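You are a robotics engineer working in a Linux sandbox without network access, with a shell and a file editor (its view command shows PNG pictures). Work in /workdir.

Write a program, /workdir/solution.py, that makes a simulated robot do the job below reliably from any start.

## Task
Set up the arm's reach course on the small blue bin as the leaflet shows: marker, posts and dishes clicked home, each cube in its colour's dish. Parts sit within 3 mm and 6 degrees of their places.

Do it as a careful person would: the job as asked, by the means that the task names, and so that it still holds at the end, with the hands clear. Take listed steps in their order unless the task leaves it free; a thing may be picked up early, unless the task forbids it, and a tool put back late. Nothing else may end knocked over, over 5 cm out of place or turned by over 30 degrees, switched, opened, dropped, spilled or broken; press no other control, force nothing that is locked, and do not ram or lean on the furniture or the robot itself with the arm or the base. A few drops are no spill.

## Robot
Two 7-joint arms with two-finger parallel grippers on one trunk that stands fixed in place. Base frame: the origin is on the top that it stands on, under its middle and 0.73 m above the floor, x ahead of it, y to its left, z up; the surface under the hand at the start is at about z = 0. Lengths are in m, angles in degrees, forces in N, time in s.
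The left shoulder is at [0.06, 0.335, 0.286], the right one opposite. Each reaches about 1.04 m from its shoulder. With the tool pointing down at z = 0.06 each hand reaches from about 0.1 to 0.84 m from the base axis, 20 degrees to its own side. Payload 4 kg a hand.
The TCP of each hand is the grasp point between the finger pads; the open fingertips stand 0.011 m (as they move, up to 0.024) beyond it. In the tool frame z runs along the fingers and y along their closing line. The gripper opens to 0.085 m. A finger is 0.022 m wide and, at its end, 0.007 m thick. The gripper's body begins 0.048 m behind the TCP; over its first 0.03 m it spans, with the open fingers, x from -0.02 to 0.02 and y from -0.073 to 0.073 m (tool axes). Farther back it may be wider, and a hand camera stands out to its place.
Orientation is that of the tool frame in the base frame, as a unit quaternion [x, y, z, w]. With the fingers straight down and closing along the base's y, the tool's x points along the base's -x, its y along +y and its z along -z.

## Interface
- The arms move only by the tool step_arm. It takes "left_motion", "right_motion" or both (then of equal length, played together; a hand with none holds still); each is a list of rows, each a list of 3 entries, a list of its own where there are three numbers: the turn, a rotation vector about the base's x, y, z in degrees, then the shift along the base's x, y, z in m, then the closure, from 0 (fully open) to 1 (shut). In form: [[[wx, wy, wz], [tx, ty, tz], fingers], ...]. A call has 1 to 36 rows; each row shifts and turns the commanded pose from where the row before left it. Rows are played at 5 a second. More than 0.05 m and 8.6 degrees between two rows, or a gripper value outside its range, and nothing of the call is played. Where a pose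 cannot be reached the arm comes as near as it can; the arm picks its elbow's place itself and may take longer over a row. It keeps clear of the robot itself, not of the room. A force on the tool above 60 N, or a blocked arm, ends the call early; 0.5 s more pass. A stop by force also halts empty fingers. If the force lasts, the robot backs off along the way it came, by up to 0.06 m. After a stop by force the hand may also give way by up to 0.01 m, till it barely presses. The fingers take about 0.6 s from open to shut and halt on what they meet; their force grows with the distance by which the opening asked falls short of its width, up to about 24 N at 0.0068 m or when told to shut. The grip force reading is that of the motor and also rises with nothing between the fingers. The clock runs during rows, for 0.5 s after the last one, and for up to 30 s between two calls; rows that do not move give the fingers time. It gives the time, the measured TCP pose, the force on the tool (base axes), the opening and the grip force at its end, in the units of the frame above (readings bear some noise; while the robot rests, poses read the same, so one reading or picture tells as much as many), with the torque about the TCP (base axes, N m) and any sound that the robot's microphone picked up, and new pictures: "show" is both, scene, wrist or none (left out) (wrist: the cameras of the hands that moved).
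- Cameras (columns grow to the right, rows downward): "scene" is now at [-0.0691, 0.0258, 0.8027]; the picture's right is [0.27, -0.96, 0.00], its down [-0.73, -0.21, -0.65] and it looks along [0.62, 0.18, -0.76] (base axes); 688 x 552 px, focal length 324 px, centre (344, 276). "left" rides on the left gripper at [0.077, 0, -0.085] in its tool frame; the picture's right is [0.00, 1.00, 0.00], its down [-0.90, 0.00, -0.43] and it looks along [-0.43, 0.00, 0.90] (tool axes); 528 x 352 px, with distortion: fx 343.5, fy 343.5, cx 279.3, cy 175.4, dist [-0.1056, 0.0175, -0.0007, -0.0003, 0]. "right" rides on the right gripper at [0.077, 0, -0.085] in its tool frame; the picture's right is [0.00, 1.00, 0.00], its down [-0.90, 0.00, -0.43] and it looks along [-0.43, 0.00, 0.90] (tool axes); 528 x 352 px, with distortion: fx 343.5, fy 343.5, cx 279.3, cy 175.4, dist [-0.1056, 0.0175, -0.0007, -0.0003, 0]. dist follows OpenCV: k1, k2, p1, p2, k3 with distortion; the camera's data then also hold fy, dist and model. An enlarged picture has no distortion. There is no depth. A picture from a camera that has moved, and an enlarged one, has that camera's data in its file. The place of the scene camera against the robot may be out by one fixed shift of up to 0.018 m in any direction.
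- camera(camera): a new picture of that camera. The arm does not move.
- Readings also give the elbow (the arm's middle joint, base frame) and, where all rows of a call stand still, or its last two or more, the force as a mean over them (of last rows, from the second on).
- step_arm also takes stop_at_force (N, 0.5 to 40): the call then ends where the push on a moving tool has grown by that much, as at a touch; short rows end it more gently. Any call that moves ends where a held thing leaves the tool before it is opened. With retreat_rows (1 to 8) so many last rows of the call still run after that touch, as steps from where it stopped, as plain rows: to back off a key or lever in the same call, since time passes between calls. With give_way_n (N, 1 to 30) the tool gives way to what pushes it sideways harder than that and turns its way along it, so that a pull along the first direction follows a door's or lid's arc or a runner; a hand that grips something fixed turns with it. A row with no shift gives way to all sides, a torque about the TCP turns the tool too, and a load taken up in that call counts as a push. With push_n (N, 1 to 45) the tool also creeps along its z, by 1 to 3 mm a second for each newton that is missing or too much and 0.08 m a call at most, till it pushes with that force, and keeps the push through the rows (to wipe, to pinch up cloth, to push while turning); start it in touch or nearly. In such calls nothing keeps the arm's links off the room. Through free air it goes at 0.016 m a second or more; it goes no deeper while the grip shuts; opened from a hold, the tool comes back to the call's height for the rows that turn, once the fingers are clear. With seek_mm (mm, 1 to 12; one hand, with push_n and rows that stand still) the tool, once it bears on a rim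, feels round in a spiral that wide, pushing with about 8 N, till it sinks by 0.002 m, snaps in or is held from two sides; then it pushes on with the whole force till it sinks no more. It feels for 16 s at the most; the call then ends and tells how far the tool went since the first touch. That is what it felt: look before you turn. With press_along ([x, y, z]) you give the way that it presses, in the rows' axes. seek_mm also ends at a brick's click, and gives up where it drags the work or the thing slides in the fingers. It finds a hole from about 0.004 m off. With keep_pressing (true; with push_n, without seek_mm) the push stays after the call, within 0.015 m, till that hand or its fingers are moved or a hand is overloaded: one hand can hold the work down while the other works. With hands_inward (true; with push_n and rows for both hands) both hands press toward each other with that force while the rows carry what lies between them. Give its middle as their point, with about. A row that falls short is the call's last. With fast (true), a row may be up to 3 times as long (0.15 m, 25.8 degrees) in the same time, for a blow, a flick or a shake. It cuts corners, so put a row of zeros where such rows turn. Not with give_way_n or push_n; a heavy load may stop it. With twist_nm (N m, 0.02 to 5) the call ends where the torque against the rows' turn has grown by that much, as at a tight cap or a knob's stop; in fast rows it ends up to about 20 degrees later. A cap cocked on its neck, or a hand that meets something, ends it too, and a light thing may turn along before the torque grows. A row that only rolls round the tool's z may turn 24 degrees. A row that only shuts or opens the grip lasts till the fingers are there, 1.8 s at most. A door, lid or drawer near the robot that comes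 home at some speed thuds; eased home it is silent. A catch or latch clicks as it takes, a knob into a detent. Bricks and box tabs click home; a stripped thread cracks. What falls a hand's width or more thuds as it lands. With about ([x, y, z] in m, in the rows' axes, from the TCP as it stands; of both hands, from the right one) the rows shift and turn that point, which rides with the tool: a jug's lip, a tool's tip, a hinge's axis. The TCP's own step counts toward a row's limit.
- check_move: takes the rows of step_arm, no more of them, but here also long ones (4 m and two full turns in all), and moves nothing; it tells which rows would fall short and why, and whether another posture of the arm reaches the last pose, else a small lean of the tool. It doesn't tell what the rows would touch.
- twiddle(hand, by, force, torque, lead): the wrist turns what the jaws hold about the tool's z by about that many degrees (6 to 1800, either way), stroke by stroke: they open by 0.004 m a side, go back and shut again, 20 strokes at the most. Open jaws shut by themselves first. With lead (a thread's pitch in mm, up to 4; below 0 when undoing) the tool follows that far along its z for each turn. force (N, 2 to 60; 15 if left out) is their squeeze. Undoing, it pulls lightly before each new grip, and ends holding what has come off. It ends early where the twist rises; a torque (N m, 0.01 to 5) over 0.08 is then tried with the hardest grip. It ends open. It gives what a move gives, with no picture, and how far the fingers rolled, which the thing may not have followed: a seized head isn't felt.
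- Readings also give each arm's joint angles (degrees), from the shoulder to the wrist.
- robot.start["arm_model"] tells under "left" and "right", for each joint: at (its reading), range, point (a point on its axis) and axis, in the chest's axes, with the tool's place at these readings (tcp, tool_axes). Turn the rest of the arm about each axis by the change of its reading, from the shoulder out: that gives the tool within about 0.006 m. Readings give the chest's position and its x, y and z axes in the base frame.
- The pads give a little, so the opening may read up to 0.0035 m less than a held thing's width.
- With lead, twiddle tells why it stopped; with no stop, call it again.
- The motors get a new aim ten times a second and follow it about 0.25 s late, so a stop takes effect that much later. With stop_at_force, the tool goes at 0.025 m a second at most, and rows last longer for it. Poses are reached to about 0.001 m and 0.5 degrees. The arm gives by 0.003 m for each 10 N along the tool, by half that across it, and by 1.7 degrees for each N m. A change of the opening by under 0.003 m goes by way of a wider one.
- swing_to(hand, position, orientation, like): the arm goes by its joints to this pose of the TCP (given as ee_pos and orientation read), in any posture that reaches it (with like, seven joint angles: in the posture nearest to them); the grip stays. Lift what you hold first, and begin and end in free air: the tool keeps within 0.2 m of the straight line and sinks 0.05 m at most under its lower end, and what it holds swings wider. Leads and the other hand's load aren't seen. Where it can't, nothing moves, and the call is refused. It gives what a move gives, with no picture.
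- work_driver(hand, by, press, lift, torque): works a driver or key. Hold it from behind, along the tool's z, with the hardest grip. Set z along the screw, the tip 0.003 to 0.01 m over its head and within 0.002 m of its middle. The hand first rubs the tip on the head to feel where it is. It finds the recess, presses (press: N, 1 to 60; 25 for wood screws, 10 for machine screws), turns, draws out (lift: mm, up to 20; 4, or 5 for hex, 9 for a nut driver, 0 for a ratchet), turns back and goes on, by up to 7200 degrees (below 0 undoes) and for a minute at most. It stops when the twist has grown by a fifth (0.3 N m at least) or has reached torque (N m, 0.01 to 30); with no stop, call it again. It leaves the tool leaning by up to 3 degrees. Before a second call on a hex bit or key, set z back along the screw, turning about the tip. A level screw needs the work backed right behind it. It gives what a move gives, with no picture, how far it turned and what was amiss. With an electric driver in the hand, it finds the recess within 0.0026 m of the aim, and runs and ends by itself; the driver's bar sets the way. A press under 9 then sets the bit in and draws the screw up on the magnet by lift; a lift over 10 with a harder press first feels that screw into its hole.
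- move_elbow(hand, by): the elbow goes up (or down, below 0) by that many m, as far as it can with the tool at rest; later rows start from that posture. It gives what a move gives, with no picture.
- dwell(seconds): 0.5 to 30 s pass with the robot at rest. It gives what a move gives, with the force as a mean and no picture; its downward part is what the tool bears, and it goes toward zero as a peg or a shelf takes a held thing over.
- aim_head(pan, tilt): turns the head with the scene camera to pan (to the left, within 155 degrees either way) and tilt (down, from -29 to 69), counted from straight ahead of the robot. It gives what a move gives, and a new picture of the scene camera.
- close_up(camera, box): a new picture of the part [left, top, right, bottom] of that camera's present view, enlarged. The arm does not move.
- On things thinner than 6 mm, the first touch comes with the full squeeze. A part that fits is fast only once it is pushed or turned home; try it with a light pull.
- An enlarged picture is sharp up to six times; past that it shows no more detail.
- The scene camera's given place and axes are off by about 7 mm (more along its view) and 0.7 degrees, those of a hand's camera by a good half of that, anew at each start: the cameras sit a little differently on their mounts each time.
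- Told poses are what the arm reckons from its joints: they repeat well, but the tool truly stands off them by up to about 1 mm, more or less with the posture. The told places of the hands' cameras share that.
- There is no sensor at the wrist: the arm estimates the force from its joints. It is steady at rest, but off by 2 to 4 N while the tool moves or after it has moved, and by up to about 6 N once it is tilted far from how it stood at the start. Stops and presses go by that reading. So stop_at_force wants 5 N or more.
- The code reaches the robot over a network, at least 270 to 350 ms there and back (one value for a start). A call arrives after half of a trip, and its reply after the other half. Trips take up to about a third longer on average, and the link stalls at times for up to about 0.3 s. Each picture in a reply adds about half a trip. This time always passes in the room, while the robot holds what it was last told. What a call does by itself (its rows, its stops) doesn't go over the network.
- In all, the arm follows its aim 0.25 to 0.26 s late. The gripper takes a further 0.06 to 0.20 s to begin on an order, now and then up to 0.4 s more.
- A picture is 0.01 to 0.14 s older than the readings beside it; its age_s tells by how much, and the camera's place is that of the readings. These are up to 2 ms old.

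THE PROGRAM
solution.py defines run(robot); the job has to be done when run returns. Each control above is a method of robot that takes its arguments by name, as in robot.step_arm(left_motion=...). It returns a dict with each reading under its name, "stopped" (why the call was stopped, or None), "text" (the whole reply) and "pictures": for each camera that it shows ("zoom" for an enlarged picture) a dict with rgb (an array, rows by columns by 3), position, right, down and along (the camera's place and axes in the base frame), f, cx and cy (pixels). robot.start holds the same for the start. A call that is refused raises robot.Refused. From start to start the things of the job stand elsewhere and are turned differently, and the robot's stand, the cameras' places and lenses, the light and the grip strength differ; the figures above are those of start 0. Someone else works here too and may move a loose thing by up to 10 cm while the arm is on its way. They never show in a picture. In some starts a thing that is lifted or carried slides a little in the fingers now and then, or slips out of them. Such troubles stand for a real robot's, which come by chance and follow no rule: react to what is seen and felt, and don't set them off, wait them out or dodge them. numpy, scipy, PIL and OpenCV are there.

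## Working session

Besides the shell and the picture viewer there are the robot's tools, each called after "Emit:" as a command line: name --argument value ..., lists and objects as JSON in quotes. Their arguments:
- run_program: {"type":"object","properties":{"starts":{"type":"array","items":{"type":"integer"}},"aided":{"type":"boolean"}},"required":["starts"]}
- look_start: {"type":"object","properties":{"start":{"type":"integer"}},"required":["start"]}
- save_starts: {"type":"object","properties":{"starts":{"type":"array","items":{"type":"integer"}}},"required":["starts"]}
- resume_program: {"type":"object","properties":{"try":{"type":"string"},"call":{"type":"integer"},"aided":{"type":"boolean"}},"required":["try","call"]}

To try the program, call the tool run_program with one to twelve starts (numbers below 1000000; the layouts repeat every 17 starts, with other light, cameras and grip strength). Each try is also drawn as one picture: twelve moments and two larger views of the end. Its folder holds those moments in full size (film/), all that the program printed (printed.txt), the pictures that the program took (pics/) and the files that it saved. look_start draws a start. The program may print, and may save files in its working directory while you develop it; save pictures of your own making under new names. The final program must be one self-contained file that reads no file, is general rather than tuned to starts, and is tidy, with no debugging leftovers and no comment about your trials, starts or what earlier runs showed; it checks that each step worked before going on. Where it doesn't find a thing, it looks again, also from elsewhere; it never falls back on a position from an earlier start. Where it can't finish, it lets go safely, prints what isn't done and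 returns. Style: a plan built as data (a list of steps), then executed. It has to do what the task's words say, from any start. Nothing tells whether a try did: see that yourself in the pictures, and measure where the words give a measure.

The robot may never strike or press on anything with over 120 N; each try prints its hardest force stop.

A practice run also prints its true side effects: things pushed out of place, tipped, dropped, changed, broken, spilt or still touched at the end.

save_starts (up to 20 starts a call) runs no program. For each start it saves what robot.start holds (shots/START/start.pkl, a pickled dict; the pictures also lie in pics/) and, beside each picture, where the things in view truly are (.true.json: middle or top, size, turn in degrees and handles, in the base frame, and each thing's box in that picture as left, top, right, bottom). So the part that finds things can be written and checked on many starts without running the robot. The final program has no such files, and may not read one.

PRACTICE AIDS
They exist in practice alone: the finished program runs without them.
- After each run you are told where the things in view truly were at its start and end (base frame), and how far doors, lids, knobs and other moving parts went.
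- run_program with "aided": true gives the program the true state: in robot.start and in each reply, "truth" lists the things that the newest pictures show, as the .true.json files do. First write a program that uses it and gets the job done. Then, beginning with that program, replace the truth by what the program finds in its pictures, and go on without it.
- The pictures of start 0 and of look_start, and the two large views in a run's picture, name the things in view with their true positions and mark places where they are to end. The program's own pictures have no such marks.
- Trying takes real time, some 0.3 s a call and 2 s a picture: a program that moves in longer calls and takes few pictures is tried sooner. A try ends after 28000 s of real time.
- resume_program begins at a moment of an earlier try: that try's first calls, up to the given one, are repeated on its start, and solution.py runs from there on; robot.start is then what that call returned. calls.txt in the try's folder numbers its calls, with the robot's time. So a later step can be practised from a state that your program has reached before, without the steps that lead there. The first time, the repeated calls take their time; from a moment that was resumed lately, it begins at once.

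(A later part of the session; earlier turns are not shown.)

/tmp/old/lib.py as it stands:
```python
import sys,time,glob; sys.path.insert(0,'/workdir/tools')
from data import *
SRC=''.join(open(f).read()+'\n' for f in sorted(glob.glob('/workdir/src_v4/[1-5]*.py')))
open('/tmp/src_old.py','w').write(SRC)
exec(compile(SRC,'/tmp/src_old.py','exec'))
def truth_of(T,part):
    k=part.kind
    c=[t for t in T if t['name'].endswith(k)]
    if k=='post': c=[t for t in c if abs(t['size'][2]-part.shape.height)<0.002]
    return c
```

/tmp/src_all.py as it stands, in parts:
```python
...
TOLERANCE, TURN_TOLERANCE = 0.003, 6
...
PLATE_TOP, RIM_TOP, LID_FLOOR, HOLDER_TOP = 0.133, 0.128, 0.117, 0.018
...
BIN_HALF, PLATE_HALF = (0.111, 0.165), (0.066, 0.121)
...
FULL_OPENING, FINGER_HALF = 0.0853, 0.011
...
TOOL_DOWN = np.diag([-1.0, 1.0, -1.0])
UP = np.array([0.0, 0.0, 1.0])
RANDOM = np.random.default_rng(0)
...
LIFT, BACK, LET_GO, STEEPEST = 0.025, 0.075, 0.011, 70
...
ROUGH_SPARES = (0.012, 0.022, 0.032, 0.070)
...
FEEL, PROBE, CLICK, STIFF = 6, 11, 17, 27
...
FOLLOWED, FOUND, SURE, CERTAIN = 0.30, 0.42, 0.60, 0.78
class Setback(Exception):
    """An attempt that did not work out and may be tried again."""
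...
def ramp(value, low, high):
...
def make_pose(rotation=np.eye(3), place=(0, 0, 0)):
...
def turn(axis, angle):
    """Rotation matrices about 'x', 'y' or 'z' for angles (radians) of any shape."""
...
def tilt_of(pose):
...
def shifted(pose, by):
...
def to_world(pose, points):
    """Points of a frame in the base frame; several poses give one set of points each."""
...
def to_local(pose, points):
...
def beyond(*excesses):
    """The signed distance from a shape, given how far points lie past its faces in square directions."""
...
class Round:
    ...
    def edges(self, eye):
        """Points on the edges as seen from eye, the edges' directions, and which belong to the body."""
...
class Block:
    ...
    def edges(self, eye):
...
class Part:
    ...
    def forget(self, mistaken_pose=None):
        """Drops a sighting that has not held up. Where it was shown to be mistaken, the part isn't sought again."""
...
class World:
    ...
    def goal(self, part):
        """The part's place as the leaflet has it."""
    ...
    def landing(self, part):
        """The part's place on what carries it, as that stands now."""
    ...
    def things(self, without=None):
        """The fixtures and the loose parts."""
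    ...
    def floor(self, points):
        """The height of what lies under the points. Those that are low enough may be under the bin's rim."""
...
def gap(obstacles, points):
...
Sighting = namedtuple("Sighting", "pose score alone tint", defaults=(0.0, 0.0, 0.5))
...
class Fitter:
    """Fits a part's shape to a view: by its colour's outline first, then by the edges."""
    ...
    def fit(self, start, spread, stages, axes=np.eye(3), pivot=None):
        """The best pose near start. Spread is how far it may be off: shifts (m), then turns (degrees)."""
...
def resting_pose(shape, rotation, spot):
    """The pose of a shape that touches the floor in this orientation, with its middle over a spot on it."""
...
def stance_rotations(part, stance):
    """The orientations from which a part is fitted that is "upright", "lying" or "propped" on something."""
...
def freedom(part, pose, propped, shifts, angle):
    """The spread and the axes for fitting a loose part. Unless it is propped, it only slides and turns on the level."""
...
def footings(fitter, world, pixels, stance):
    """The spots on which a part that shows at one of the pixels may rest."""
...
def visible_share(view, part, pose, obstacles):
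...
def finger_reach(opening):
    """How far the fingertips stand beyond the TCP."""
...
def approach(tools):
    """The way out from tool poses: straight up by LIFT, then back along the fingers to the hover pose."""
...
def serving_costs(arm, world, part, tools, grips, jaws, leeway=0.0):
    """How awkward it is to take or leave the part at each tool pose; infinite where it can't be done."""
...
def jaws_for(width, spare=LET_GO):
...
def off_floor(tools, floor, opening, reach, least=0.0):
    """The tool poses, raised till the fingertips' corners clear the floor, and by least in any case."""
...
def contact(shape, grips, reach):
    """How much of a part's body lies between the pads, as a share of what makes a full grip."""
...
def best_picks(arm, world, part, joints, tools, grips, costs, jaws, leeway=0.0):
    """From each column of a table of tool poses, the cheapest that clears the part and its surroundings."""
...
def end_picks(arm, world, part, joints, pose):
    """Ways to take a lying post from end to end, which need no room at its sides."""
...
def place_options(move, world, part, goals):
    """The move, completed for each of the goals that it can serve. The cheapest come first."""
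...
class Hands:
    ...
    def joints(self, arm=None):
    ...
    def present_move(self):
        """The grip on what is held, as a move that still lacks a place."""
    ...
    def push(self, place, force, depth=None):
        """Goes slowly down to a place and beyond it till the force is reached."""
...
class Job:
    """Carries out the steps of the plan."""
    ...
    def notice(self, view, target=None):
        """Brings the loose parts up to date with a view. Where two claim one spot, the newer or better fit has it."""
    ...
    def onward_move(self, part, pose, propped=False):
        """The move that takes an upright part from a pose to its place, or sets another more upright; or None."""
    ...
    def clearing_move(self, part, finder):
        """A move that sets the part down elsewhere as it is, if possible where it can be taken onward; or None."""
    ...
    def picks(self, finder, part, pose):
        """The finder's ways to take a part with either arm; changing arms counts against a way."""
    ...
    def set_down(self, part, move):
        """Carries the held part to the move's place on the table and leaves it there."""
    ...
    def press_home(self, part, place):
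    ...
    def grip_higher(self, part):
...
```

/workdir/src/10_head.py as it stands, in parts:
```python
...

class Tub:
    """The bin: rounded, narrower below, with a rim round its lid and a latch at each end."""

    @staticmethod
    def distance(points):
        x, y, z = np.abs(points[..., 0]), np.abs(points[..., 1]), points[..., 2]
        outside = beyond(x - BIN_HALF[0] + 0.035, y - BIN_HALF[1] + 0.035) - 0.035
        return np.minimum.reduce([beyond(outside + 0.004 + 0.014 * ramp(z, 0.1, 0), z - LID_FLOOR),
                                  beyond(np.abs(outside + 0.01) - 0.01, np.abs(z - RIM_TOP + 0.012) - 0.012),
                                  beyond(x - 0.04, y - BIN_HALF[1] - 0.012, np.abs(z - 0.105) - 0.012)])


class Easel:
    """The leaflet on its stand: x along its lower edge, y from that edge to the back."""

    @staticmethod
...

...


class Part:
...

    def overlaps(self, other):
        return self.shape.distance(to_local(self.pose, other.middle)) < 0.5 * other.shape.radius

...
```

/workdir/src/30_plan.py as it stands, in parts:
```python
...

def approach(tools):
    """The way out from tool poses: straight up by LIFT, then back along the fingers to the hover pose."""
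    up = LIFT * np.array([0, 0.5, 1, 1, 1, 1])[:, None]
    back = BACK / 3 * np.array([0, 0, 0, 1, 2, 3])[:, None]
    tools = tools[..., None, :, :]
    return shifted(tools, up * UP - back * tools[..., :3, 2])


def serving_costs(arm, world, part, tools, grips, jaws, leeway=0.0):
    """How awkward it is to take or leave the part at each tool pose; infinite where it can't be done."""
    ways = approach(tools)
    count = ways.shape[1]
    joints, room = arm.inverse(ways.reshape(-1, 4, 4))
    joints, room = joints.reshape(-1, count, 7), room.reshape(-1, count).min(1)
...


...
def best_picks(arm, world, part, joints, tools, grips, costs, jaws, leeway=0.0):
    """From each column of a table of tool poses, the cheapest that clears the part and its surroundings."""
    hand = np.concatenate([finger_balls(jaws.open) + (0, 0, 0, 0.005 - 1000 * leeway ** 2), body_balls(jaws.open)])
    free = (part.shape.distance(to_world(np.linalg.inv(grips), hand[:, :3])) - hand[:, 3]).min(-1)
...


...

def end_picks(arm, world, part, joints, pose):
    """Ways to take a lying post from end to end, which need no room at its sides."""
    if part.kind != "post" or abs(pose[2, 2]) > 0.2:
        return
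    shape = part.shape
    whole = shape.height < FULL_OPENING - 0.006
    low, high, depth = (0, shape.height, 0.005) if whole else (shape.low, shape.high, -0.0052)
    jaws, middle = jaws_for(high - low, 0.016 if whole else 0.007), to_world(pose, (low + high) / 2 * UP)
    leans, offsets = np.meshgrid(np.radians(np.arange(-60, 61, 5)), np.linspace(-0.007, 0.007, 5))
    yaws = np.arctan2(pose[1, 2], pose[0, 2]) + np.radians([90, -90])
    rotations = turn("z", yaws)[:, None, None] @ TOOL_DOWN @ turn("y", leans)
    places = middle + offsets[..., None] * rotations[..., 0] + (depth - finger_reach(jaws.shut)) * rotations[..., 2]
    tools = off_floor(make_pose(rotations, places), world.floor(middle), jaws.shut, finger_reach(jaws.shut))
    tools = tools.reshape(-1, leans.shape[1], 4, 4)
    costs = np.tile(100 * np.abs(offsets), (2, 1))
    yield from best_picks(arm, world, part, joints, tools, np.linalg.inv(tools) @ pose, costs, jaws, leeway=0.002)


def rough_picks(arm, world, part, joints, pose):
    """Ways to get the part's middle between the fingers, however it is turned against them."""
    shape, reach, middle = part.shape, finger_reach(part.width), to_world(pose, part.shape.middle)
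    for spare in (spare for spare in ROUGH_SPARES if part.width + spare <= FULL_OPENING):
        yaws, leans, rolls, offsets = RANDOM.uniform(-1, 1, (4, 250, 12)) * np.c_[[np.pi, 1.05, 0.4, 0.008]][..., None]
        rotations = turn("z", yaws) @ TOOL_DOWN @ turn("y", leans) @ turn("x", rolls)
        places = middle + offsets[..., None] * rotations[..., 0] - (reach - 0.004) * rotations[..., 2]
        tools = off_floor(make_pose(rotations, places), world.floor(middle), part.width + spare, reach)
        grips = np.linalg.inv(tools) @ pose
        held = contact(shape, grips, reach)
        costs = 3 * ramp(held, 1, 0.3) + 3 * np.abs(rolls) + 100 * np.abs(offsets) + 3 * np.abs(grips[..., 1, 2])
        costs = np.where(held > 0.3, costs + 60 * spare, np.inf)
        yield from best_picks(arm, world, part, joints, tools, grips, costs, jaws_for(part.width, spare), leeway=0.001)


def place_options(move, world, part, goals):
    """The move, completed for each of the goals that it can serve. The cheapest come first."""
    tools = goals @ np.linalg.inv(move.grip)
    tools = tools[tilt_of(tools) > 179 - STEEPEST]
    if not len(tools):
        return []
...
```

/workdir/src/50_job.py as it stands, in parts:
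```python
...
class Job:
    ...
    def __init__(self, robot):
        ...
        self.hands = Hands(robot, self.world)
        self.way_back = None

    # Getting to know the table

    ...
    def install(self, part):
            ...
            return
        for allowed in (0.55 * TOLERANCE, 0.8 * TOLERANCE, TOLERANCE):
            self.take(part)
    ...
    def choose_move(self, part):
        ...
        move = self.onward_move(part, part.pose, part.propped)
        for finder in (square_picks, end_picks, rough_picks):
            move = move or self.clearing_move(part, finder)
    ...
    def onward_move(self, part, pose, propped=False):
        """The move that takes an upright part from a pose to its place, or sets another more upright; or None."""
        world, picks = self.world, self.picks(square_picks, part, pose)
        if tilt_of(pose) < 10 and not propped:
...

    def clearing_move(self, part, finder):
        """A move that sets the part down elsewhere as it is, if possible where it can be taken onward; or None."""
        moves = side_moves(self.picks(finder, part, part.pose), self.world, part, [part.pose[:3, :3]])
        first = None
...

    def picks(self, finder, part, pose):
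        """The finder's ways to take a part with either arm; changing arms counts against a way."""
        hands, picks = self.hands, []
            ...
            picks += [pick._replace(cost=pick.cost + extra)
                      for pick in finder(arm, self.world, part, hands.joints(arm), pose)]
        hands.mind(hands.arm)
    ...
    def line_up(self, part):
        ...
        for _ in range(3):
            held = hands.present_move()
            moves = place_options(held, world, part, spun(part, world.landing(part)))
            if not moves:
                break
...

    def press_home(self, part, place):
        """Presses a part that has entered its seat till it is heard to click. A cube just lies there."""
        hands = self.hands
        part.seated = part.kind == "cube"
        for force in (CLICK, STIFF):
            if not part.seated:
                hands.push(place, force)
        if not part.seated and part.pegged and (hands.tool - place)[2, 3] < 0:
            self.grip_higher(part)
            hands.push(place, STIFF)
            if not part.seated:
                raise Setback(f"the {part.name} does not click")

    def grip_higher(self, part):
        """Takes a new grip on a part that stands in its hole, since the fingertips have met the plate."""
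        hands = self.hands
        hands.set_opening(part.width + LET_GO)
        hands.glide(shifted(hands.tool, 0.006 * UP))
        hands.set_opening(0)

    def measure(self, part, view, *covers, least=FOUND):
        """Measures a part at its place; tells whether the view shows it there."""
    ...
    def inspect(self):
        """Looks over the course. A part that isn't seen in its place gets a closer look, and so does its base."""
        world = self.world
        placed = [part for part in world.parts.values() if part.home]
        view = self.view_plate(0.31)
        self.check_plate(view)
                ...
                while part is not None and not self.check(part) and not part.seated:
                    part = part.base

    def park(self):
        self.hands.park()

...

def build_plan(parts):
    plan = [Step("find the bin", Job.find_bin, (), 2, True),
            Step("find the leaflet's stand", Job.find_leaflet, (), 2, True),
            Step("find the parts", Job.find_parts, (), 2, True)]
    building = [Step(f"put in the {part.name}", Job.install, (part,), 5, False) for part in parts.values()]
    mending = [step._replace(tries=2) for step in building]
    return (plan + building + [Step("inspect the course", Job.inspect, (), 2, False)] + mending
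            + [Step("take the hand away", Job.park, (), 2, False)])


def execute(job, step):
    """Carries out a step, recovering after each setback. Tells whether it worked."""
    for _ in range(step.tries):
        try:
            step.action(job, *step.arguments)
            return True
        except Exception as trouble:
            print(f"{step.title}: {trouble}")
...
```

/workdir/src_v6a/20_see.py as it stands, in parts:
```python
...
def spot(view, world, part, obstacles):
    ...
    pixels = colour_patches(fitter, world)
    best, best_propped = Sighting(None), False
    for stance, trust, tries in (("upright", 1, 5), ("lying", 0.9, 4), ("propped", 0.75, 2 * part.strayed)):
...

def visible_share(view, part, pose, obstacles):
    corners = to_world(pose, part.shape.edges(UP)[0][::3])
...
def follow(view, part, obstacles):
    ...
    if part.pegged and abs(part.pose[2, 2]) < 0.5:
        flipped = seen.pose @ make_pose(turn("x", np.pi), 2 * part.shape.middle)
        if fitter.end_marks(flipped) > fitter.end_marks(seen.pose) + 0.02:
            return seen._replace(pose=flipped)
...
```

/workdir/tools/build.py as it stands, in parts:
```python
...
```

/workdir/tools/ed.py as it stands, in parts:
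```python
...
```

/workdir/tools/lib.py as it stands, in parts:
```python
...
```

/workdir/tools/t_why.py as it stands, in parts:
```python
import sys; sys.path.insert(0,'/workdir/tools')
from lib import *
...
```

View /workdir/view/a.png

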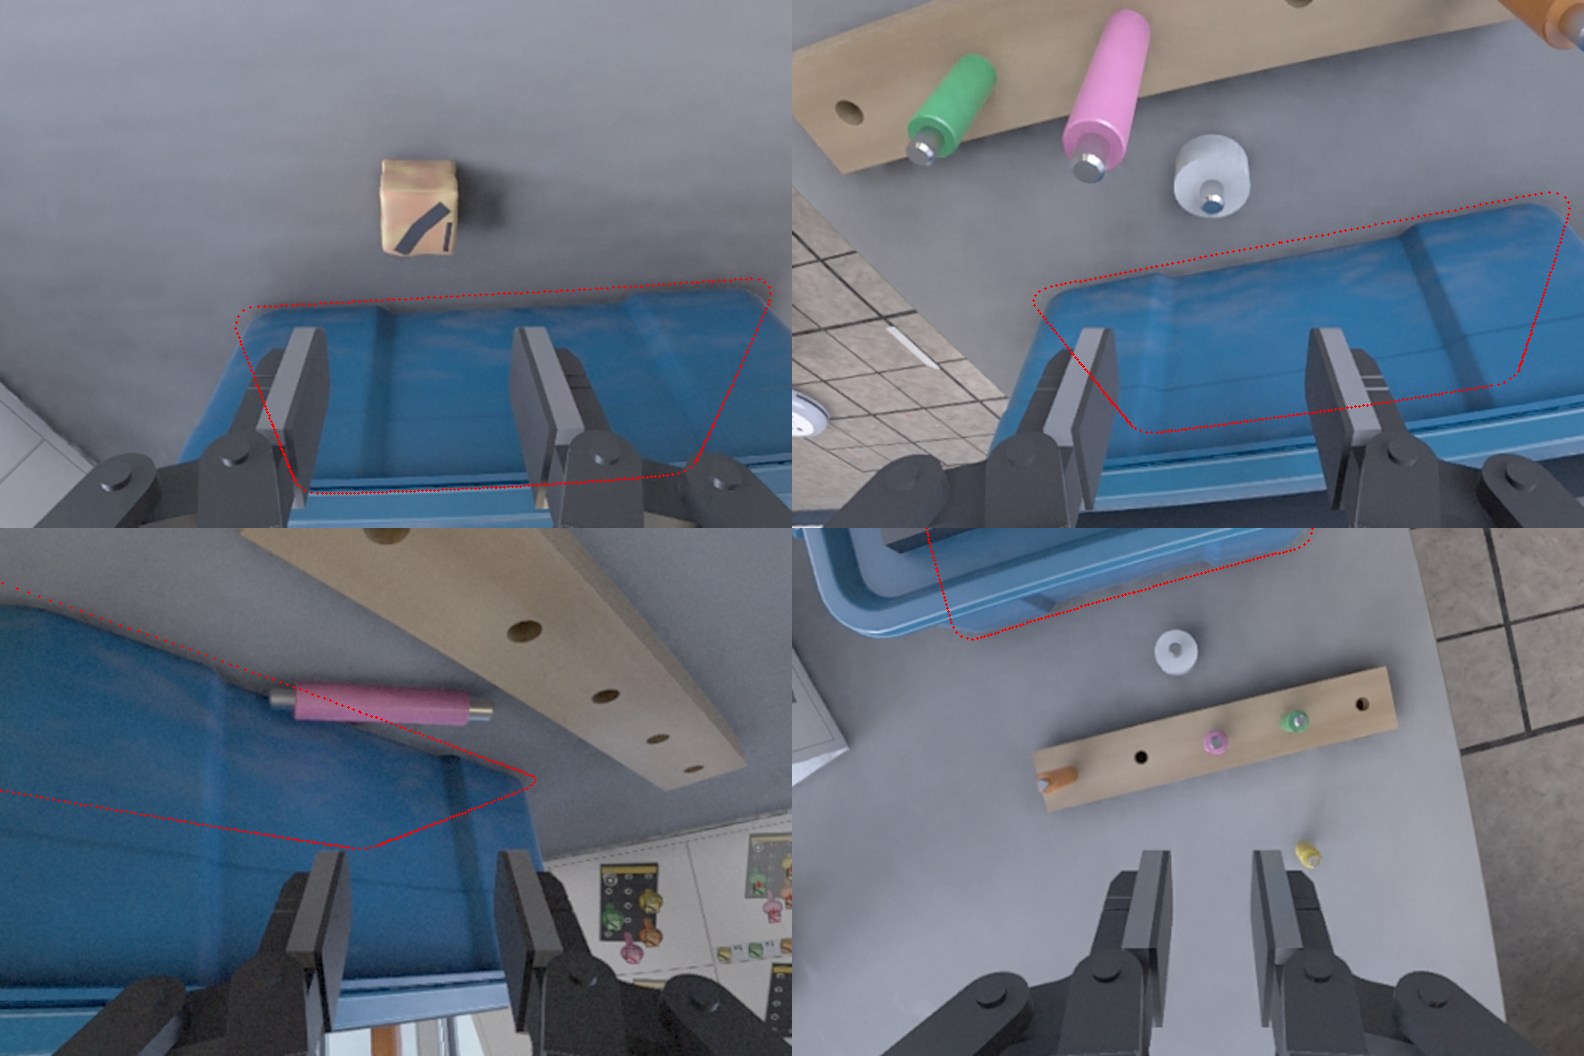

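```bash
cd /workdir; cat > /tmp/e5.py <<'EOF'
import sys; sys.path.insert(0,'/workdir/tools')
from ed import *
sub(H,'''        return np.minimum.reduce([beyond(outside + 0.004 + 0.014 * ramp(z, 0.1, 0), z - LID_FLOOR),
''','''        inset = 0.004 + (0.017 + 0.004 * (y < 0.055)) * ramp(z, 0.1, 0)
        return np.minimum.reduce([beyond(outside + inset, z - LID_FLOOR),
''')
span(P,'def end_picks(','def place_options(','''def end_picks(arm, world, part, joints, pose):
    """Ways to take a lying post by its ends or, over its pegs, by its shoulders. They need no room at its sides."""
    if part.kind != "post" or abs(pose[2, 2]) > 0.2:
        return
    shape = part.shape
    leans, offsets = np.meshgrid(np.radians(np.arange(-60, 61, 5)), np.linspace(-0.008, 0.008, 5))
    yaws = np.arctan2(pose[1, 2], pose[0, 2]) + np.radians([90, -90])
    rotations = np.concatenate(turn("z", yaws)[:, None, None] @ TOOL_DOWN @ turn("y", leans))
    offsets = np.tile(offsets, (2, 1))
    for low, high, depth, spare in ((0, shape.height, 0.005, 0.012), (shape.low, shape.high, -0.0052, 0.007)):
        if high - low < FULL_OPENING - 0.006:
            middle, reach = to_world(pose, (low + high) / 2 * UP), finger_reach(high - low)
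            places = middle + offsets[..., None] * rotations[..., 0] + (depth - reach) * rotations[..., 2]
            tools = off_floor(make_pose(rotations, places), world.floor(middle), high - low, reach)
            costs = 100 * np.abs(offsets) + 5 * (depth < 0)
            yield from best_picks(arm, world, part, joints, tools, np.linalg.inv(tools) @ pose, costs,
                                  jaws_for(high - low, spare), leeway=0.002)


def rough_picks(arm, world, part, joints, pose):
    """Ways to get a piece of the part's body between the fingers, however it is turned against them."""
    shape, reach = part.shape, finger_reach(part.width)
    extents = np.array([np.pi, 1.05, 0.5, 0.008, (shape.high - shape.low) / 2 * (part.kind == "post")])
    for spare in (spare for spare in ROUGH_SPARES if part.width + spare <= FULL_OPENING):
        yaws, leans, rolls, offsets, alongs = RANDOM.uniform(-1, 1, (5, 250, 12)) * extents[:, None, None]
        rotations = turn("z", yaws) @ TOOL_DOWN @ turn("y", leans) @ turn("x", rolls)
        middles = to_world(pose, shape.middle + alongs[..., None] * UP)
        places = middles + offsets[..., None] * rotations[..., 0] - (reach - 0.004) * rotations[..., 2]
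        tools = off_floor(make_pose(rotations, places), world.floor(middles), part.width + spare, reach)
        grips = np.linalg.inv(tools) @ pose
        held = contact(shape, grips, reach)
        costs = (3 * ramp(held, 1, 0.3) + 3 * np.abs(rolls) + 100 * np.abs(offsets) + 30 * np.abs(alongs)
                 + 3 * np.abs(grips[..., 1, 2]) + 60 * spare)
        yield from best_picks(arm, world, part, joints, tools, grips, np.where(held > 0.3, costs, np.inf),
                              jaws_for(part.width, spare), leeway=0.001)


''')
EOF
python3 /tmp/e5.py
cat > tools/t_alley.py <<'EOF'
"""t_alley.py layouts names [e] : which finder gets a post out from beside the bin"""
import sys; sys.path.insert(0,'/workdir/tools')
from t_why import *
rng=np.random.default_rng(0)
def rolled(W,p,ang,y,dirn):
    hx=to_local(W.plate,W.holder.pose[:3,3])[0]; x=(hx+0.024-0.09)/2; last=None
    R=W.plate[:3,:3]@turn('z',np.radians(90+ang))@turn('y',np.pi/2)
    for k in range(80):
        c=to_world(W.plate,[x+dirn*k*0.001,y,0]); c[2]=0; pose=resting_pose(p.shape,R,c)
        if gap(W.things(without=p),to_world(pose,p.shape.edges(UP)[0])).min()<0: break
        last=pose
    return last
for s in eval(sys.argv[1]):
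  for name in sys.argv[2].split(','):
    J,k=setup(s,name+' post'); W=J.world; H=J.hands; p=W.parts[name+' post']
    W.table_spots += [*to_world(W.plate, [(x * 0.08, y * 0.14, 0) for x in (-1, 1) for y in (-1, 1)]), *(arm.shoulder for arm in H.arms)]
    for q in W.parts.values():
        if q.kind=="post" and q is not p and len(sys.argv)>3: q.pose=W.goal(q); q.home=True
    out=[]; t0=time.time()
    for ang in (0,15,30,45,70):
      o=''
      for y,dirn in ((-0.1,1),(0.0,1),(0.1,1),(0.03,-1)):
        pose=rolled(W,p,ang*rng.choice([-1,1])+180*rng.integers(2),y,dirn)
        if pose is None: o+='-'; continue
        p.pose=pose; p.score=.9; r='X'
        if J.onward_move(p,pose): r='o'
        else:
          for f in (square_picks,end_picks,rough_picks):
            m=J.clearing_move(p,f)
            if m: r=f.__name__[0]; r='h' if r=='e' and m.jaws.shut<p.shape.height-.01 else r; break
        o+=r
      out.append(o)
    print(s,name,round(to_local(W.plate,W.holder.pose[:3,3])[0],3),' '.join(out),'%.0fs'%(time.time()-t0),flush=True)
EOF
export OMP_NUM_THREADS=1; (python3 tools/t_alley.py "[9,6,16]" yellow,green,orange,pink e > /tmp/a1.txt 2>&1 &  python3 tools/t_alley.py "[1,10,12]" yellow,green,orange,pink e > /tmp/a2.txt 2>&1; wait); cat /tmp/a1.txt /tmp/a2.txt
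```

```text
9 yellow -0.181 hhhe hhhh hhhh hhhh XXXs 31s
9 green -0.181 hhhe hhhh hhhh hhXs XX-r 35s
9 orange -0.181 hhhe hhhh hhhh XXXr ---- 31s
9 pink -0.181 hhhh hhhh hXXr ---- ---- 21s
6 yellow -0.2 hhhe hhhh hhhh hhhs XXXo 39s
6 green -0.2 hhhe hhhe hhhh hhho XXXo 36s
6 orange -0.2 hhhe hhhe hhhs hhhs XX-o 33s
6 pink -0.2 hhhh hhhh hhhh hhXs ---- 21s
16 yellow -0.162 hhhh hhhh hXh- X-h- ---- 22s
16 green -0.162 hhhh hXh- X-h- ---- ---- 16s
16 orange -0.162 hhhh h-hr ---- ---- ---- 12s
16 pink -0.162 hhhh h-hr ---- ---- ---- 10s
1 yellow -0.175 hhhe hhhh hhhh hhhr XXXs 35s
1 green -0.175 hhhe hhhh hhhh XXhs ---X 30s
1 orange -0.175 hhhe hhhh Xhhh ---r ---- 23s
1 pink -0.175 hhhh hhhh XXhr ---- ---- 22s
10 yellow -0.181 hhhe hhhh hhhh hhXs XX-r 37s
10 green -0.181 hhhe hhhh hhhr hX-r X--- 35s
10 orange -0.181 hhhe hhhh hh-r XX-- ---- 26s
10 pink -0.181 hhhh hhhr hX-r ---- ---- 22s
12 yellow -0.159 hhhh hhhh hhXh -X-r ---- 28s
12 green -0.159 hhhh hhXh XX-r ---- ---- 25s
12 orange -0.159 hhhh hXXh ---- ---- ---- 16s
12 pink -0.159 hhhh hXXr ---- ---- ---- 17s
```

```bash
cd /workdir; cat > /tmp/e6.py <<'EOF'
import sys; sys.path.insert(0,'/workdir/tools')
from ed import *
span(P,'def approach(tools):','def serving_costs(','''def approach(tools):
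    """The way out from tool poses: up by LIFT, then back along the fingers to the hover pose.

    Near the table, where nothing sits in a hole, the way up slants back too, which clears the bin's sloping wall.
    """
    up = LIFT * np.array([0, 0.5, 1, 1, 1, 1])[:, None]
    back = BACK / 3 * np.array([0, 0, 0, 1, 2, 3])[:, None]
    tools = tools[..., None, :, :]
    slant = 0.4 * ramp(tools[..., 2, 3:], 0.028, 0.020) * tools[..., :3, 2] * (1, 1, 0)
    return shifted(tools, up * (UP - slant) - back * tools[..., :3, 2])


''')
sub(J,'(square_picks, end_picks, rough_picks)','(square_picks, rough_picks, end_picks)')
EOF
python3 /tmp/e6.py; sed -i 's/(square_picks,end_picks,rough_picks)/(square_picks,rough_picks,end_picks)/' tools/t_alley.py
export OMP_NUM_THREADS=1; (python3 tools/t_alley.py "[9,6,16]" yellow,green,orange,pink e > /tmp/a1.txt 2>&1 &  python3 tools/t_alley.py "[1,10,12]" yellow,green,orange,pink e > /tmp/a2.txt 2>&1; wait); cat /tmp/a1.txt /tmp/a2.txt
```

```text
Still running in the background as job /tmp/bash_jobs.1000/247e53997e38 (pid 6859).
```

```bash
sleep 20; cat /tmp/a1.txt /tmp/a2.txt
```

```text
9 yellow -0.181 eeer rhhr rhrr rrrr rrrs 75s
9 green -0.181 eeer rhrr rrrr rrrs rr-o 72s
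9 orange -0.181 eeer rrer rrrr rrro ---- 56s
9 pink -0.181 hhhr rrrr rhrr ---- ---- 56s
6 yellow -0.2 eeer hhhr rhrr rrrs rrro 85s
6 green -0.2 eeer rhhr rrrr rrro rrro 76s
6 orange -0.2 eeer rrrr rhrs rrrs rr-o 71s
6 pink -0.2 hhhr rrrr rrrr rrrs ---- 68s
1 yellow -0.175 eeer rhhr rhrr rrrr rrrs 76s
1 green -0.175 eeer rhrr rrrr rrrs ---r 66s
1 orange -0.175 eeer rrrr rrrr ---r ---- 49s
1 pink -0.175 hhhr rrhr rXrr ---- ---- 46s
10 yellow -0.181 eeer hhrr rrrr rrrs rr-r 72s
10 green -0.181 eeer ehhr rrrr rr-r r--- 66s
10 orange -0.181 eeer rhrr rh-r rr-- ---- 52s
10 pink -0.181 hhhr rrhr rr-r ---- ---- 45s
12 yellow -0.159 eeer rhhr rrrr -r-r ---- 55s
12 green -0.159 eeer rhrr rX-r ---- ---- 45s
12 orange -0.159 eeer rhXr ---- ---- ---- 32s
```

```bash
cd /workdir; cat > /tmp/e7.py <<'EOF'
import sys; sys.path.insert(0,'/workdir/tools')
from ed import *
sub(H,'''    def overlaps(self, other):''','''    def flipped(self, pose):
        """The pose with the part end for end and its body where it was."""
        return pose @ make_pose(turn("y", np.pi), 2 * self.shape.middle)

    def overlaps(self, other):''')
sub(S,'''        flipped = seen.pose @ make_pose(turn("x", np.pi), 2 * part.shape.middle)
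''','''        flipped = part.flipped(seen.pose)
''')
span(J,'    def press_home(','    def grip_higher(','''    def press_home(self, part, place):
        """Presses a part that has entered its seat till it is heard to click. A cube just lies there.

        One that had strayed and goes in nearly all the way without a click is upside down.
        """
        hands = self.hands
        part.seated = part.kind == "cube"
        for force in (CLICK, STIFF):
            if not part.seated:
                hands.push(place, force)
        height = (hands.tool - place)[2, 3]
        if part.seated or not part.pegged or height > 0.004:
            return
        if height < 0:
            self.grip_higher(part)
            hands.push(place, STIFF)
        if not part.seated and (height < 0 or part.strayed):
            hands.grip = part.flipped(hands.grip) if part.strayed else hands.grip
            raise Setback(f"the {part.name} does not click")

''')
sub(J,'''            held = hands.present_move()
            self.set_down(part, (side_moves([held], self.world, part, set_down_rotations(part)) + [self.way_back])[0])
''','''            rotations = [*set_down_rotations(part), part.pose[:3, :3]]
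            self.set_down(part, (side_moves([hands.present_move()], self.world, part, rotations) + [self.way_back])[0])
''')
sub(J,'''            held = hands.present_move()
            moves = place_options(held, world, part, spun(part, world.landing(part)))
''','''            moves = place_options(hands.present_move(), world, part, spun(part, world.landing(part)))
''')
sub(J,'''        for finder in (square_picks, rough_picks, end_picks):
            move = move or self.clearing_move(part, finder)
''','''        move = move or self.clearing_move(part, square_picks) or self.clearing_move(part, rough_picks, end_picks)
''')
sub(J,'self.picks(square_picks, part, pose)','self.picks(part, pose, square_picks)')
sub(J,'def clearing_move(self, part, finder):','def clearing_move(self, part, *finders):')
sub(J,'self.picks(finder, part, part.pose)','self.picks(part, part.pose, *finders)')
sub(J,'''    def picks(self, finder, part, pose):
        """The finder's ways''','''    def picks(self, part, pose, *finders):
        """The finders' ways''')
sub(J,'''                      for pick in finder(arm, self.world, part, hands.joints(arm), pose)]''','''                      for finder in finders for pick in finder(arm, self.world, part, hands.joints(arm), pose)]''')
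span(J,'def build_plan(parts):','def execute(','''def build_plan(parts):
    """The leaflet's steps in their order. Within a step, a part that failed is tried again after the others."""
    def placing(kind, tries):
        return [Step(f"put in the {part.name}", Job.install, (part,), tries, False)
                for part in parts.values() if part.kind == kind]

    kinds = ("marker", "post", "dish", "cube")
    building = [step for kind in kinds for step in placing(kind, 4) + placing(kind, 3)]
    mending = [Step("inspect the course", Job.inspect, (), 2, False)] + [step for kind in kinds for step in placing(kind, 3)]
    return [Step("find the bin", Job.find_bin, (), 2, True),
            Step("find the leaflet's stand", Job.find_leaflet, (), 2, True),
            Step("find the parts", Job.find_parts, (), 2, True),
            *building, *mending, *mending,
            Step("take the hand away", Job.park, (), 2, False)]


''')
sub(J,'''        """Looks over the course. A part that isn't seen in its place gets a closer look, and so does its base."""
        world = self.world
        placed = [part for part in world.parts.values() if part.home]
''','''        """Looks over the course if it has changed. A part not seen in its place gets a closer look, as does its base."""
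        world = self.world
        placed = [part for part in world.parts.values() if part.home]
        if self.inspected:
            return
''')
sub(J,'''                    part = part.base

''','''                    part = part.base
        self.inspected = True

''')
sub(J,'''        self.way_back = None
''','''        self.way_back = None
        self.inspected = False
''')
sub(J,'''        for allowed in (0.55 * TOLERANCE''','''        self.inspected = False
        for allowed in (0.55 * TOLERANCE''')
s=open('/workdir/tools/t_alley.py').read().replace("for f in (square_picks,rough_picks,end_picks):","for f in ((square_picks,),(rough_picks,end_picks)):").replace("clearing_move(p,f)","clearing_move(p,*f)").replace("r=f.__name__[0]; r='h' if r=='e' and m.jaws.shut<p.shape.height-.01 else r;","r=f[0].__name__[0] if m.jaws.shut<0.02 else 'h' if m.jaws.shut<p.shape.height-.01 else 'e';"); open('/workdir/tools/t_alley.py','w').write(s)
EOF
python3 /tmp/e7.py; sed -i 's/0.005 - 1000 \* leeway \*\* 2/0.005 - leeway/' src/30_plan.py; grep -n "0.005 - leeway" src/30_plan.py
export OMP_NUM_THREADS=1; (timeout 560 python3 tools/t_plan.py 0 1 2 3 4 5 6 7 8 > /tmp/a1.txt 2>&1 &  timeout 560 python3 tools/t_plan.py 9 10 11 12 13 14 15 16 > /tmp/a2.txt 2>&1; wait); cat /tmp/a1.txt /tmp/a2.txt
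```

```text
275:    hand = np.concatenate([finger_balls(jaws.open) + (0, 0, 0, 0.005 - leeway), body_balls(jaws.open)])
0: 7s
1: sm(R) a30 c4.8 r12 sp16 | yp(R) a20 c0.8 r22 sp16 | gp(R) a-30 c1.3 r22 sp16 | op(R) a20 c0.7 r22 sp16 | pp(R) a20 c0.8 r12 sp16 | yd a-20 c2.8 r12 sp16 | 7s
2: 7s
3: yc a-42 c6.4 SIDE[ 0.06 -0.16] r34 sp22 | oc(R) a-10 c4.3 SIDE[0.23 0.29] r44 sp16 | pc(R) a10 c0.5 r11 sp16 | 38s
4: 7s
5: 6s
6: 6s
7: sm a-30 c2.5 r12 sp16 | 5s
8: od a50 c3.1 r22 sp16 | 6s
16 orange -0.162 eeer h-rr ---- ---- ---- 30s
16 pink -0.162 hhhr r-rr ---- ---- ---- 43s
9: 8s
10: sm a-90 c6.9 SIDE[ 0.31 -0.08] r11 sp9 | 8s
11: sm a-40 c2.5 r22 sp16 | 8s
12: 8s
13: gc a-26 c3.1 SIDE[0.8  0.41] r21 sp22 | 17s
14: sm a60 c4.6 SIDE[ 0.35 -0.11] r12 sp16 | yp a50 c3.4 SIDE[ 0.36 -0.1 ] r22 sp16 | oc a-4 c2.6 SIDE[0.74 0.38] r11 sp11 | 15s
15: 6s
16: pc a-28 c2.8 SIDE[0.65 0.48] r11 sp22 | 11s
```

```bash
cd /workdir; cat > tools/t_not.py <<'EOF'
"""t_not.py run 'part' n... : replay notice (search) with the part lost"""
import sys; sys.path.insert(0,'/workdir/tools')
from lk import *
run,name=sys.argv[1:3]
for n in sys.argv[3:]:
    J,d=restore(run,n); W=J.world; p=W.parts[name]; p.forget(); p.last_place=np.zeros(3); t0=time.time()
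    J.notice(d['view'])
    print(run,n,name,'%.2f'%p.score,None if p.pose is None else (p.middle.round(3),round(float(tilt_of(p.pose))),p.propped),[(t['centre'],t.get('tilt')) for t in truth_of(d['truth'] or [],p) if t['centre'][2]<0.13],'%.0fs'%(time.time()-t0),flush=True)
EOF
export OMP_NUM_THREADS=1; (python3 tools/t_not.py 015_start36 'pink dish' 79 80 81 82 83 > /tmp/a1.txt 2>&1 &  python3 tools/t_not.py 015_start39 'yellow post' 17 18 19 20 21 22 23 24 25 26 65 66 83 > /tmp/a2.txt 2>&1; wait); cat /tmp/a1.txt /tmp/a2.txt
```

```text
015_start36 79 pink dish 0.73 (array([0.902, 0.313, 0.02 ]), 0, False) [([0.903, 0.312, 0.018], 46)] 2s
015_start36 80 pink dish 0.00 None [([0.903, 0.312, 0.018], 46)] 0s
015_start36 81 pink dish 0.80 (array([0.9  , 0.314, 0.023]), 47, False) [([0.903, 0.312, 0.018], 46)] 2s
015_start36 82 pink dish 0.78 (array([0.9  , 0.315, 0.023]), 47, False) [([0.903, 0.312, 0.018], 46)] 3s
015_start36 83 pink dish 0.00 None [([0.903, 0.312, 0.018], 46)] 0s
015_start39 17 yellow post 0.00 None [([0.633, 0.066, 0.008], 90)] 2s
015_start39 18 yellow post 0.00 None [([0.633, 0.066, 0.008], 90)] 0s
015_start39 19 yellow post 0.00 None [([0.633, 0.066, 0.008], 90)] 3s
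015_start39 20 yellow post 0.00 None [([0.633, 0.066, 0.008], 90)] 2s
015_start39 21 yellow post 0.50 (array([0.633, 0.069, 0.008]), 86, True) [([0.633, 0.066, 0.008], 90)] 2s
015_start39 22 yellow post 0.00 None [([0.633, 0.066, 0.008], 90)] 2s
015_start39 23 yellow post 0.00 None [([0.633, 0.066, 0.008], 90)] 0s
015_start39 24 yellow post 0.00 None [([0.633, 0.066, 0.008], 90)] 0s
015_start39 25 yellow post 0.00 None [([0.633, 0.066, 0.008], 90)] 7s
015_start39 26 yellow post 0.00 None [([0.633, 0.066, 0.008], 90)] 1s
015_start39 65 yellow post 0.46 (array([0.616, 0.07 , 0.018]), 157, True) [([0.633, 0.066, 0.008], 90)] 4s
015_start39 66 yellow post 0.00 None [([0.633, 0.066, 0.008], 90)] 4s
015_start39 83 yellow post 0.00 None [([0.633, 0.06, 0.008], 90)] 6s
```

```bash
cd /workdir; cat > /tmp/e8.py <<'EOF'
import sys; sys.path.insert(0,'/workdir/tools')
from ed import *
span(S,'    best, best_propped = Sighting(None), False','def visible_share(','''    best, best_propped, certain = Sighting(None), False, False
    for stance, trust, tries in (("upright", 1, 5), ("lying", 0.9, 4), ("propped", 0.75, 2 * part.strayed)):
        propped = stance == "propped"
        spread = ((0.005, 0.04), 8) if part is world.holder else ([0.008 if propped else 0.005] * 3, 20)
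        for footing in itertools.islice(footings(fitter, world, pixels, stance), tries):
            if certain or best.score > 0.9 * trust:
                break
            for rotation in stance_rotations(part, stance):
                start = resting_pose(part.shape, rotation, footing)
                seen = fitter.fit(start, stages=Fitter.STAGES, **freedom(part, start, propped, *spread))
                score = seen.score * seen.alone
                if trust * score > best.score:
                    best, best_propped, certain = seen._replace(score=trust * score), propped, score > CERTAIN
    return best, best_propped


''')
EOF
python3 /tmp/e8.py; export OMP_NUM_THREADS=1; python3 tools/t_not.py 015_start36 'pink dish' 79;  python3 tools/lk.py view/a.png 3 1 015_start39 19 20 21 22 25 65; python3 tools/t_st.py 015_start39 'yellow post' 19 21 22 25
```

```text
015_start36 79 pink dish 0.78 (array([0.9  , 0.314, 0.023]), 47, False) [([0.903, 0.312, 0.018], 46)] 3s
19 patches [(488, 271), (381, 163), (379, 127), (364, 137), (473, 263), (396, 152)] [([0.633, 0.066, 0.008], 90)]
    upright 3 0.0s [('0.00*0.00', [0.423, 0.167, 0.032], 0), ('0.00*0.00', [0.428, 0.117, 0.032], 0)]
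    lying 24 0.1s [('0.00*0.00', [0.421, 0.168, 0.026], 90), ('0.00*0.00', [0.421, 0.168, 0.026], 90)]
    propped 32 0.3s [('0.18*0.43', [0.428, 0.117, 0.04], 17), ('0.13*0.24', [0.428, 0.115, 0.038], 169)]
21 patches [(151, 233), (527, 266), (332, 185), (359, 221), (321, 202), (300, 171)] [([0.633, 0.066, 0.008], 90)]
    upright 3 0.1s [('0.47*0.64', [0.621, 0.067, 0.026], 0), ('0.01*0.02', [0.417, 0.117, 0.032], 0)]
    lying 24 0.3s [('0.83*0.69', [0.634, 0.069, 0.008], 90), ('0.70*0.77', [0.633, 0.069, 0.008], 90)]
    propped 32 0.6s [('0.81*0.81', [0.631, 0.068, 0.01], 83), ('0.80*0.76', [0.632, 0.068, 0.009], 85)]
22 patches [(527, 240), (297, 0)] [([0.633, 0.066, 0.008], 90)]
    upright 2 0.0s [('0.00*0.00', [0.471, 0.536, 0.026], 0), ('0.00*0.00', [0.469, 0.092, 0.032], 0)]
    lying 16 0.1s [('0.00*0.00', [0.47, 0.545, 0.008], 90), ('0.00*0.00', [0.47, 0.545, 0.008], 90)]
    propped 32 0.2s [('0.00*0.00', [0.471, 0.538, 0.019], 70), ('0.00*0.00', [0.471, 0.538, 0.019], 70)]
   had [0.626 0.126 0.152] 146 0.49
25 patches [(158, 138), (186, 132), (148, 96), (176, 89), (72, 99), (0, 116)] [([0.633, 0.066, 0.008], 90)]
    upright 3 0.1s [('0.40*0.30', [0.827, 0.654, 0.026], 0), ('0.31*0.26', [0.85, 0.631, 0.026], 0)]
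    lying 24 0.8s [('0.42*0.47', [0.858, 0.69, 0.008], 90), ('0.42*0.48', [0.858, 0.69, 0.008], 90)]
    propped 32 1.2s [('0.50*0.43', [0.855, 0.636, 0.012], 76), ('0.54*0.39', [0.829, 0.651, 0.013], 138)]
```

View /workdir/view/a.png

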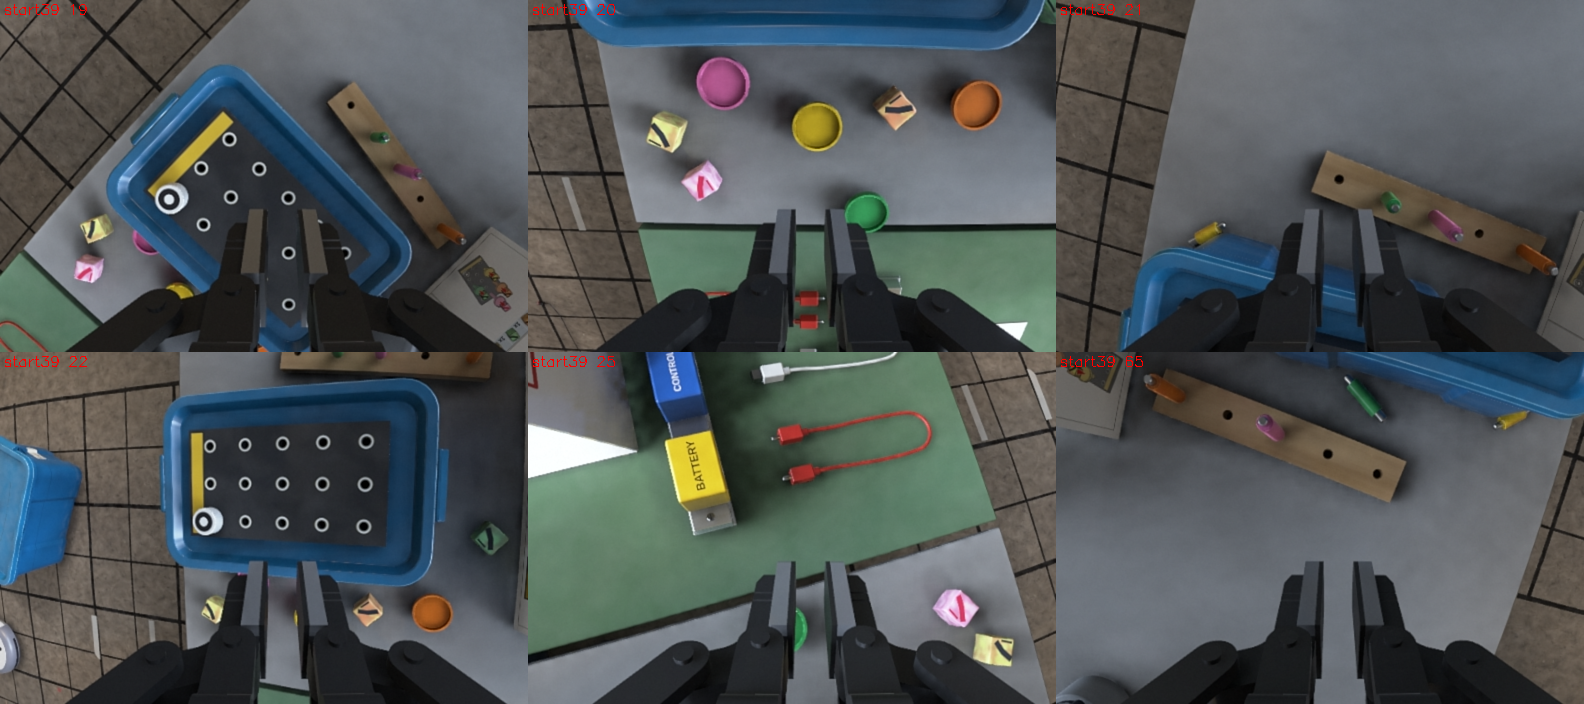

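```bash
cd /workdir; cat > /tmp/e9.py <<'EOF'
import sys; sys.path.insert(0,'/workdir/tools')
from ed import *
span(H,'class Tub:','class Easel:','''class Tub:
    """The bin: rounded, narrower below and recessed at its sides, with a rim round its lid and a latch at each end."""

    @staticmethod
    def distance(points):
        x, y, z = np.abs(points[..., 0]), np.abs(points[..., 1]), points[..., 2]
        taper = 0.004 + (0.017 + 0.004 * (y < 0.055)) * ramp(z, 0.1, 0)
        rim, wall = (beyond(x - BIN_HALF[0] + inset + radius, y - BIN_HALF[1] + inset + radius) - radius
                     for inset, radius in ((0, 0.035), (taper, 0.030)))
        return np.minimum.reduce([beyond(wall, z - LID_FLOOR),
                                  beyond(np.abs(rim + 0.01) - 0.01, np.abs(z - RIM_TOP + 0.012) - 0.012),
                                  beyond(x - 0.04, y - BIN_HALF[1] - 0.012, np.abs(z - 0.105) - 0.012)])


''')
EOF
python3 /tmp/e9.py; export OMP_NUM_THREADS=1; python3 tools/t_not.py 015_start39 'yellow post' 21 65;  python3 tools/build.py 12; cp -r src src_v6
```

```text
015_start39 21 yellow post 0.66 (array([0.633, 0.069, 0.008]), 90, False) [([0.633, 0.066, 0.008], 90)] 2s
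015_start39 65 yellow post 0.48 (array([0.622, 0.069, 0.02 ]), 38, True) [([0.633, 0.066, 0.008], 90)] 4s
2199 lines
```

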